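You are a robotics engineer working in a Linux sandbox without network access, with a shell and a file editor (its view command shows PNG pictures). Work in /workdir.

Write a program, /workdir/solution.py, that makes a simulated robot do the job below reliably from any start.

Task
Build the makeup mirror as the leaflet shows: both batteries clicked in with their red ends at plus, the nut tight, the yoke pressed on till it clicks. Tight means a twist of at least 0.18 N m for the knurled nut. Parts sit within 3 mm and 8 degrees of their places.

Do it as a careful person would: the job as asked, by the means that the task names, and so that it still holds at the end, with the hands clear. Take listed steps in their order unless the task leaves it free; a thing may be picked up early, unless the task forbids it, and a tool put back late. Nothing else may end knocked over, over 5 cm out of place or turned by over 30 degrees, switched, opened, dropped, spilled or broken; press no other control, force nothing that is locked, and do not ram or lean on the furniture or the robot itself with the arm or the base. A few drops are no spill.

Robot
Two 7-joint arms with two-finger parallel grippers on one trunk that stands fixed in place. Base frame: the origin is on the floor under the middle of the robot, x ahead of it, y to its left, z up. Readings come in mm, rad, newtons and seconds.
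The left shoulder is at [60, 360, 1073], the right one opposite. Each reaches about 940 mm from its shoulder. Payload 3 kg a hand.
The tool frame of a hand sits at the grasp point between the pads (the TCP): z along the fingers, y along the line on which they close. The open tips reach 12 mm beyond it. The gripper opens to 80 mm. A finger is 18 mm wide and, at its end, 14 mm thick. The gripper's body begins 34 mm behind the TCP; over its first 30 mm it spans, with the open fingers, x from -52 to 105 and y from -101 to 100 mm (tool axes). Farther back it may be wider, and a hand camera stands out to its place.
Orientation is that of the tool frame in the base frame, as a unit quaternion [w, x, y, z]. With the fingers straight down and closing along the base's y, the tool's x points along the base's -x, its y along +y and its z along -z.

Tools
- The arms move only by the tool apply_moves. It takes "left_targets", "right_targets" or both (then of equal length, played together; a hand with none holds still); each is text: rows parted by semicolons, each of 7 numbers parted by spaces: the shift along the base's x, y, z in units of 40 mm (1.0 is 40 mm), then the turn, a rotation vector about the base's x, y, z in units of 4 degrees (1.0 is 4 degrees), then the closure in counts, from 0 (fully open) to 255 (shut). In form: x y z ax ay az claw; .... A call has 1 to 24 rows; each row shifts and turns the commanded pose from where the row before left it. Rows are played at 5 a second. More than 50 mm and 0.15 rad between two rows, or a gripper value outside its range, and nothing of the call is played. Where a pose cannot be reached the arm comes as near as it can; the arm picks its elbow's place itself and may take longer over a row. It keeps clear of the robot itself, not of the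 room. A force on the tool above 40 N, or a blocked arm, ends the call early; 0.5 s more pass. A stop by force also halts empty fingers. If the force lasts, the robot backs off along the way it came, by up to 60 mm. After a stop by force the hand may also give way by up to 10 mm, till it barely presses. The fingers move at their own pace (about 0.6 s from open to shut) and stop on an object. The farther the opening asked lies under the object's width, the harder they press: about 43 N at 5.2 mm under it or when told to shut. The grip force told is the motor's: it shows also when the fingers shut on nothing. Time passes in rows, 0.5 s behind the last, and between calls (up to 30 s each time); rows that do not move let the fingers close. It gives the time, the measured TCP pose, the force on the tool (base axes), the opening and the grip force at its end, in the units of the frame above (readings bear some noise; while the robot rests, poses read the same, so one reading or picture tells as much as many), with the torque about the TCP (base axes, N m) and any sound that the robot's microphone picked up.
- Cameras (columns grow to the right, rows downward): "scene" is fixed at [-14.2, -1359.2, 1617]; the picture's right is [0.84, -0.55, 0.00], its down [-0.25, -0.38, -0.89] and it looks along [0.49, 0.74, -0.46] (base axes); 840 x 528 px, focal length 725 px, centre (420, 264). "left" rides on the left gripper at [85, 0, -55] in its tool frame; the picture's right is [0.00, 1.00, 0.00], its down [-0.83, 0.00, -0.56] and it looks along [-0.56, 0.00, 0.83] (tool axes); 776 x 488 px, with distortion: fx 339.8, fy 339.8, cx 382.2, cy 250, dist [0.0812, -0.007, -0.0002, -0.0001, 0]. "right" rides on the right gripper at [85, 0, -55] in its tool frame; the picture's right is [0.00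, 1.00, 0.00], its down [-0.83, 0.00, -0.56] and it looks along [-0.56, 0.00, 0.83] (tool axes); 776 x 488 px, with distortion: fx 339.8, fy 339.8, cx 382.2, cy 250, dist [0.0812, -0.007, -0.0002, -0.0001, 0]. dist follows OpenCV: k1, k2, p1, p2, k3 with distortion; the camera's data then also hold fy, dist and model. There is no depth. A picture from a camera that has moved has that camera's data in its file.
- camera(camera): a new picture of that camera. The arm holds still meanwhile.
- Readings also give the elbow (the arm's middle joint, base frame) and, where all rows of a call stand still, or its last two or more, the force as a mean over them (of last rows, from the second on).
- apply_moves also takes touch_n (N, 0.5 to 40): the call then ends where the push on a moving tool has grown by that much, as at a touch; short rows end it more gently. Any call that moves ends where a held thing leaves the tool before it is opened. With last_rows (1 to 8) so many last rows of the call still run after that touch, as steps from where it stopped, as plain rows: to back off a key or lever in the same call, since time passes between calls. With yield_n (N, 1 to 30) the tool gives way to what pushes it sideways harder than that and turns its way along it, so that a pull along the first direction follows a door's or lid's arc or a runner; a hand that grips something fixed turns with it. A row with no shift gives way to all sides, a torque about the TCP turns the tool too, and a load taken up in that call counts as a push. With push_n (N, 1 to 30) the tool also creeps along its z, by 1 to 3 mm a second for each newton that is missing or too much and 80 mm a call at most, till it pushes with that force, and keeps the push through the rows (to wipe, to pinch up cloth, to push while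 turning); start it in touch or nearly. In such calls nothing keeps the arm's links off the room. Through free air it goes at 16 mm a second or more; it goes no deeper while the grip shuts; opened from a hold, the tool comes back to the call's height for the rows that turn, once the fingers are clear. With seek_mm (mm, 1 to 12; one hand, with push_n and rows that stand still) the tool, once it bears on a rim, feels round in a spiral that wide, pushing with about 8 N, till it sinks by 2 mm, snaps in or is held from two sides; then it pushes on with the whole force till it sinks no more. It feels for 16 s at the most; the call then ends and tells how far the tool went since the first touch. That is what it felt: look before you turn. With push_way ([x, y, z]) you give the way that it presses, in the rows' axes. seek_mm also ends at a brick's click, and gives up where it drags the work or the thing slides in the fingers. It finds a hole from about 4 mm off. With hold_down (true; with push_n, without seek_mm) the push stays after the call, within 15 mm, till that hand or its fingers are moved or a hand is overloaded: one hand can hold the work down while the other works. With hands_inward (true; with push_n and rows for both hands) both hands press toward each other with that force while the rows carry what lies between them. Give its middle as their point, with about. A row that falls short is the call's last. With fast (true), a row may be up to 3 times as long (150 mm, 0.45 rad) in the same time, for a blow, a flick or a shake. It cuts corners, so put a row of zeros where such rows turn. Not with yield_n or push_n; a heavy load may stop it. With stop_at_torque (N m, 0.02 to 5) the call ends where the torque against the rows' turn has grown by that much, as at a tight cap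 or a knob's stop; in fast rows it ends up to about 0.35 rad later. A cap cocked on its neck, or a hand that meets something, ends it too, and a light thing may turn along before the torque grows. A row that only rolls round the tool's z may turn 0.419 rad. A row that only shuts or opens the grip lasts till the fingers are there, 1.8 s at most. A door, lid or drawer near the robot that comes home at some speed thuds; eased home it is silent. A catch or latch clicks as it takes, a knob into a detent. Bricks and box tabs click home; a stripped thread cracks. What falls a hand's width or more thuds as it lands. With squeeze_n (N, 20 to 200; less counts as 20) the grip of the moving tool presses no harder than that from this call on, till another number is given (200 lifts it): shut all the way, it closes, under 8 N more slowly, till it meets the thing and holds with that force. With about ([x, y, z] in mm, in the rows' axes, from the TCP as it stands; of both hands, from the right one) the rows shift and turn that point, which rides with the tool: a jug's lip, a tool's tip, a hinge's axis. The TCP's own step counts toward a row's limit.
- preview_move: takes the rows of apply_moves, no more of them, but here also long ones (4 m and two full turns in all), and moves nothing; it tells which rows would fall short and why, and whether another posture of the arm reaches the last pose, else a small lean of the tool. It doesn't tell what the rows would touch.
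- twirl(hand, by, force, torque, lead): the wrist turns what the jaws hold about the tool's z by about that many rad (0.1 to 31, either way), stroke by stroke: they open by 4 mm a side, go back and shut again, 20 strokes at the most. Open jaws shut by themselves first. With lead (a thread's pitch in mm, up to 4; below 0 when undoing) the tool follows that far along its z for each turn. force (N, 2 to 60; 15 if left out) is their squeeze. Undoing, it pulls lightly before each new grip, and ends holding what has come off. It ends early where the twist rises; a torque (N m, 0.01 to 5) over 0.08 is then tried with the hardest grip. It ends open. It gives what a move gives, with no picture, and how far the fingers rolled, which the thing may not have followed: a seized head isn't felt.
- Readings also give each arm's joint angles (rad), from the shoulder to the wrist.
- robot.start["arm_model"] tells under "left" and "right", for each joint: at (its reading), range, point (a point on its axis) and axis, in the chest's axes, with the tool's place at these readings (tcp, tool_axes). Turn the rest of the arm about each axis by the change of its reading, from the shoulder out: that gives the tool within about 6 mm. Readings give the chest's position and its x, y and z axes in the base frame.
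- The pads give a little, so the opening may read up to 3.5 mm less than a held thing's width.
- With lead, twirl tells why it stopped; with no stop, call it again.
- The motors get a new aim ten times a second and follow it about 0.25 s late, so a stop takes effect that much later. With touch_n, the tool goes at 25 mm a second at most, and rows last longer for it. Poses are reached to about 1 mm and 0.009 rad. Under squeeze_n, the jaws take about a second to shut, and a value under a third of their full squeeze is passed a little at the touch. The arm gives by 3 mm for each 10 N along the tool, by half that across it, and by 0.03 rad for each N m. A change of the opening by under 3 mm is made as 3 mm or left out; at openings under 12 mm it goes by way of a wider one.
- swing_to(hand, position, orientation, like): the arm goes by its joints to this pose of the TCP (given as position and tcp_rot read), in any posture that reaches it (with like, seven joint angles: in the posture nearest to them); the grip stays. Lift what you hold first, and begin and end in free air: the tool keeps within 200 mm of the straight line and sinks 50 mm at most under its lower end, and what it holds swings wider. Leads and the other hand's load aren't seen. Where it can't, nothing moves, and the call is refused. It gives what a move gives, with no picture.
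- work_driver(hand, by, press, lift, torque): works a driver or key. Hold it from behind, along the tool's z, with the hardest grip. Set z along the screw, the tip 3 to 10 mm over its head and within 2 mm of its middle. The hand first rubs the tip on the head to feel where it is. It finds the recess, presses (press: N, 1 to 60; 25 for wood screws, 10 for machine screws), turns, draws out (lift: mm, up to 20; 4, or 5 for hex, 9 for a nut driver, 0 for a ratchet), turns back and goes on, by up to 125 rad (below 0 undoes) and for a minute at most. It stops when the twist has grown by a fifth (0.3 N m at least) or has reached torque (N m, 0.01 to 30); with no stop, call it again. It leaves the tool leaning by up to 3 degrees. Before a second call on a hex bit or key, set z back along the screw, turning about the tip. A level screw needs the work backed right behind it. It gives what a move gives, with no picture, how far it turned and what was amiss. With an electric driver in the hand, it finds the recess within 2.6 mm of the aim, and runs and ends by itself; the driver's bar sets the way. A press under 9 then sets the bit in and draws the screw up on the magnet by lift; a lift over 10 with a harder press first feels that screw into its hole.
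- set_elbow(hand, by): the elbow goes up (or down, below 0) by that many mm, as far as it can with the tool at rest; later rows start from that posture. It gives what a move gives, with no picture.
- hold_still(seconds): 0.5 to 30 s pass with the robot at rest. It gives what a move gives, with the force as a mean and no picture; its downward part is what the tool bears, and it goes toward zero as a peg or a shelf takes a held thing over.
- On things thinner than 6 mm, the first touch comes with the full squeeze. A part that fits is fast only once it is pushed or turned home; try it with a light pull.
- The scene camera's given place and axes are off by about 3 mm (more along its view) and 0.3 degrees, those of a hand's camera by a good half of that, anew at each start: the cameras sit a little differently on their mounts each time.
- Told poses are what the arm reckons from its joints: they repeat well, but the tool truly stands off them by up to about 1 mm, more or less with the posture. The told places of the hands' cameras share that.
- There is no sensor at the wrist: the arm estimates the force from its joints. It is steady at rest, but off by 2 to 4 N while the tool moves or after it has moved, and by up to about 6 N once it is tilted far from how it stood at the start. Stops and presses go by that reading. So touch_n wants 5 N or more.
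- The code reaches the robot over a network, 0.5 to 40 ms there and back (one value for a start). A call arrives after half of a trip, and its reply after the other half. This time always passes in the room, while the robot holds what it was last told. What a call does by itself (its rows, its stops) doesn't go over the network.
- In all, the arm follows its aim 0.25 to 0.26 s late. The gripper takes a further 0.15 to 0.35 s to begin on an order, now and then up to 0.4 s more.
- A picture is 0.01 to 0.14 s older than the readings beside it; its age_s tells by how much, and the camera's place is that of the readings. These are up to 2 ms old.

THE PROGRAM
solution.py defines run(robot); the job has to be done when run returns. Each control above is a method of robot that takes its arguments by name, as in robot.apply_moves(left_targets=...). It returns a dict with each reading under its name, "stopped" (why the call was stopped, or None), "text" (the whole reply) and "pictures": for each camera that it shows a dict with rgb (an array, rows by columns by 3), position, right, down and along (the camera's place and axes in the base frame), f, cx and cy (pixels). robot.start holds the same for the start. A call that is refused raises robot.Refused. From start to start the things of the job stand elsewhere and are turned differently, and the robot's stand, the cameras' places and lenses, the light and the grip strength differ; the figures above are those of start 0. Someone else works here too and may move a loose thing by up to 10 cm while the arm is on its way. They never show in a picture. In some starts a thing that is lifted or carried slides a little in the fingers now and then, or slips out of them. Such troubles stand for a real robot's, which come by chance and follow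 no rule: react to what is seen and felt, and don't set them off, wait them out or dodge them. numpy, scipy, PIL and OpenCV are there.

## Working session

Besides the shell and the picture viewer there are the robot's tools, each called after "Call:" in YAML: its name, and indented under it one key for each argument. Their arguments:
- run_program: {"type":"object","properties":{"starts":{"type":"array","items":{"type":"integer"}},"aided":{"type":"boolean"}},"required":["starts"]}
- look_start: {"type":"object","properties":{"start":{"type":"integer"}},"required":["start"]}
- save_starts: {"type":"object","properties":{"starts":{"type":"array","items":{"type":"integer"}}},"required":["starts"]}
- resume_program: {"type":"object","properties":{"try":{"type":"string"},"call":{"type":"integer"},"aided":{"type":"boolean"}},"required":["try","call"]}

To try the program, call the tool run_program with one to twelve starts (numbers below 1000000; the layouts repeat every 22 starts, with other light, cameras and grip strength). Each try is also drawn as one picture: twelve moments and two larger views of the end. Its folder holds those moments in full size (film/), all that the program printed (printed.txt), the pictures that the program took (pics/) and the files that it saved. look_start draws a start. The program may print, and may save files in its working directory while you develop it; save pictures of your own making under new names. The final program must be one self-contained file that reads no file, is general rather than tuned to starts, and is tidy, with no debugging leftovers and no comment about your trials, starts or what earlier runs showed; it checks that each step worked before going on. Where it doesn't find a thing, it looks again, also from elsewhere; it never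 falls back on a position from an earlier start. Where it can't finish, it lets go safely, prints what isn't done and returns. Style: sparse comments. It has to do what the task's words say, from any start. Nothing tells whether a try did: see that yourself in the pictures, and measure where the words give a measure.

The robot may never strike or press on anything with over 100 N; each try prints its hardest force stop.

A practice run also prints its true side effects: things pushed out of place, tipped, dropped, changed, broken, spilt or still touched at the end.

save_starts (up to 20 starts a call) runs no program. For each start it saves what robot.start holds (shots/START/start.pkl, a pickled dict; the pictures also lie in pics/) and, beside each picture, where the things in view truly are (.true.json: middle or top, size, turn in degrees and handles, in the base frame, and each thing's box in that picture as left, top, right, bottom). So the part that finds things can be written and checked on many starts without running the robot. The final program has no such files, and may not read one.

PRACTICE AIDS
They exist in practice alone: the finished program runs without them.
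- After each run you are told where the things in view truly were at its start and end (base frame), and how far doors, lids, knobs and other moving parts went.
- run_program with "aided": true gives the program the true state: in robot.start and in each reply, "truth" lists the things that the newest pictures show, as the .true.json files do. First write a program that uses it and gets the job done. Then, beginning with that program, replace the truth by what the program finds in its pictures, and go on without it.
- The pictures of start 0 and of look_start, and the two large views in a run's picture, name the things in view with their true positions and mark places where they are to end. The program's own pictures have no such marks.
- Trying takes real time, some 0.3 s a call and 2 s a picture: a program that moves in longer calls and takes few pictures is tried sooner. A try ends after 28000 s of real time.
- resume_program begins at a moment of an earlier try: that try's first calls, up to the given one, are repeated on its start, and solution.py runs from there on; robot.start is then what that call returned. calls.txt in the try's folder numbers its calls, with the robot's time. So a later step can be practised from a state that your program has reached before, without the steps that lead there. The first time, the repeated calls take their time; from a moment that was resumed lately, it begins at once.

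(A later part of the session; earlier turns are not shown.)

View /tmp/batt_079.png

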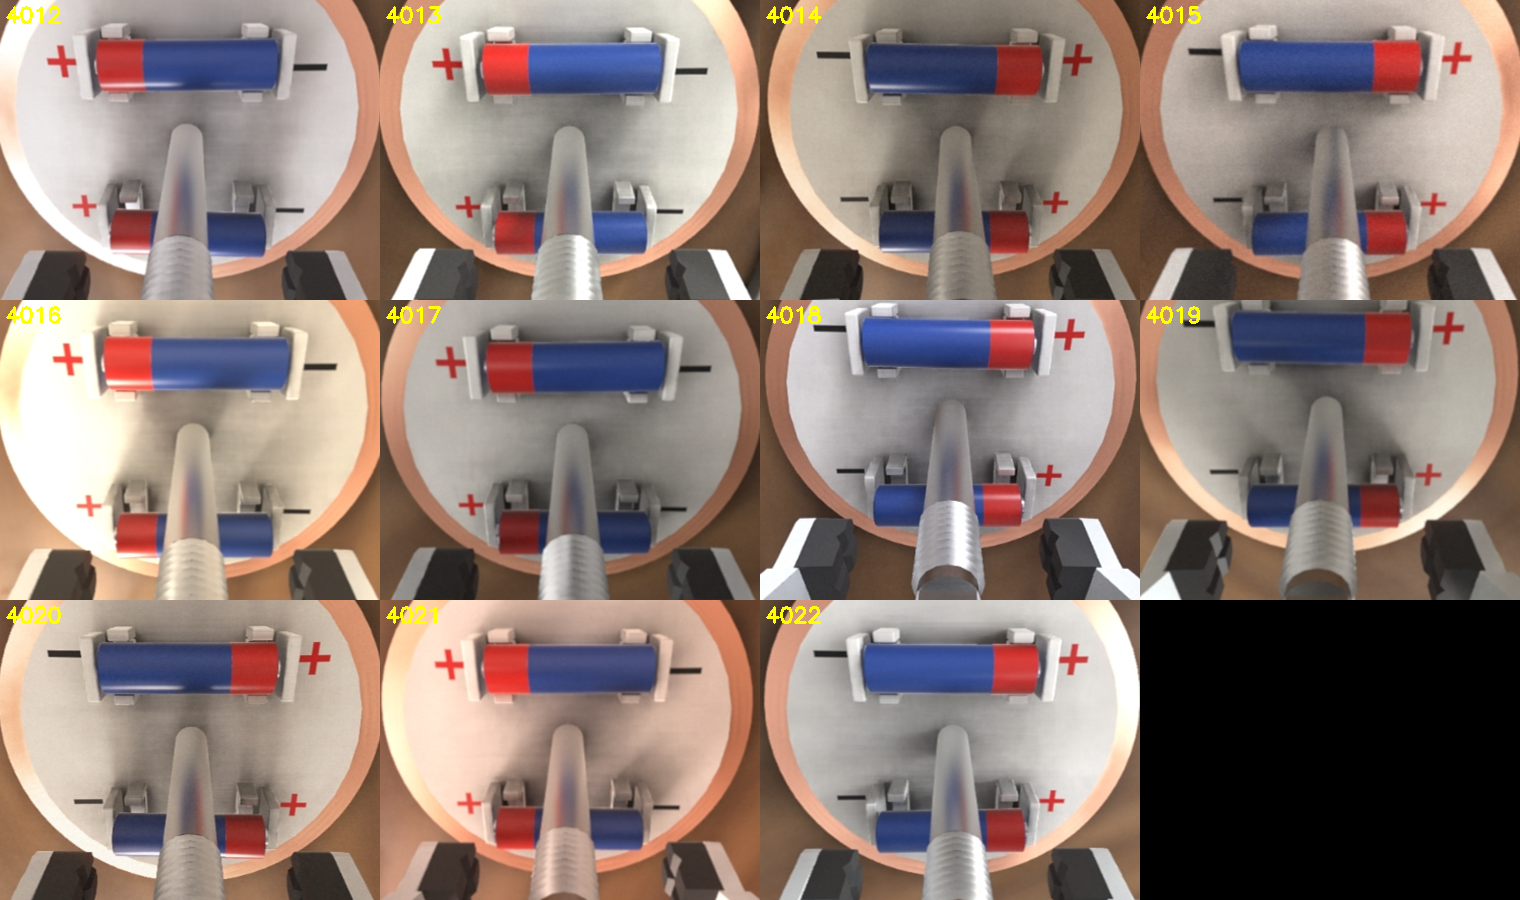

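View /workdir/runs/079_start4013/film.png

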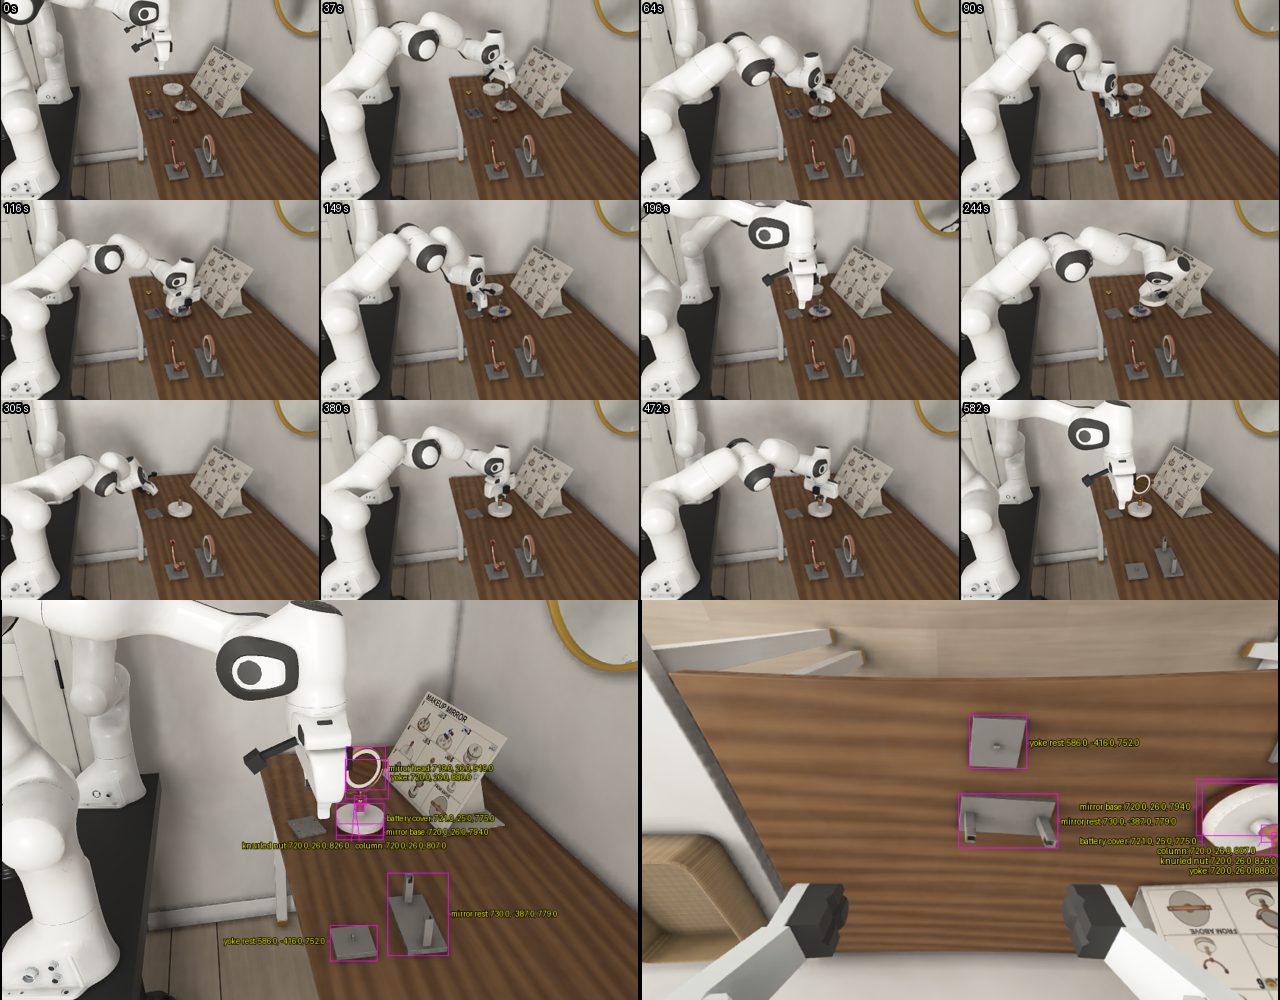

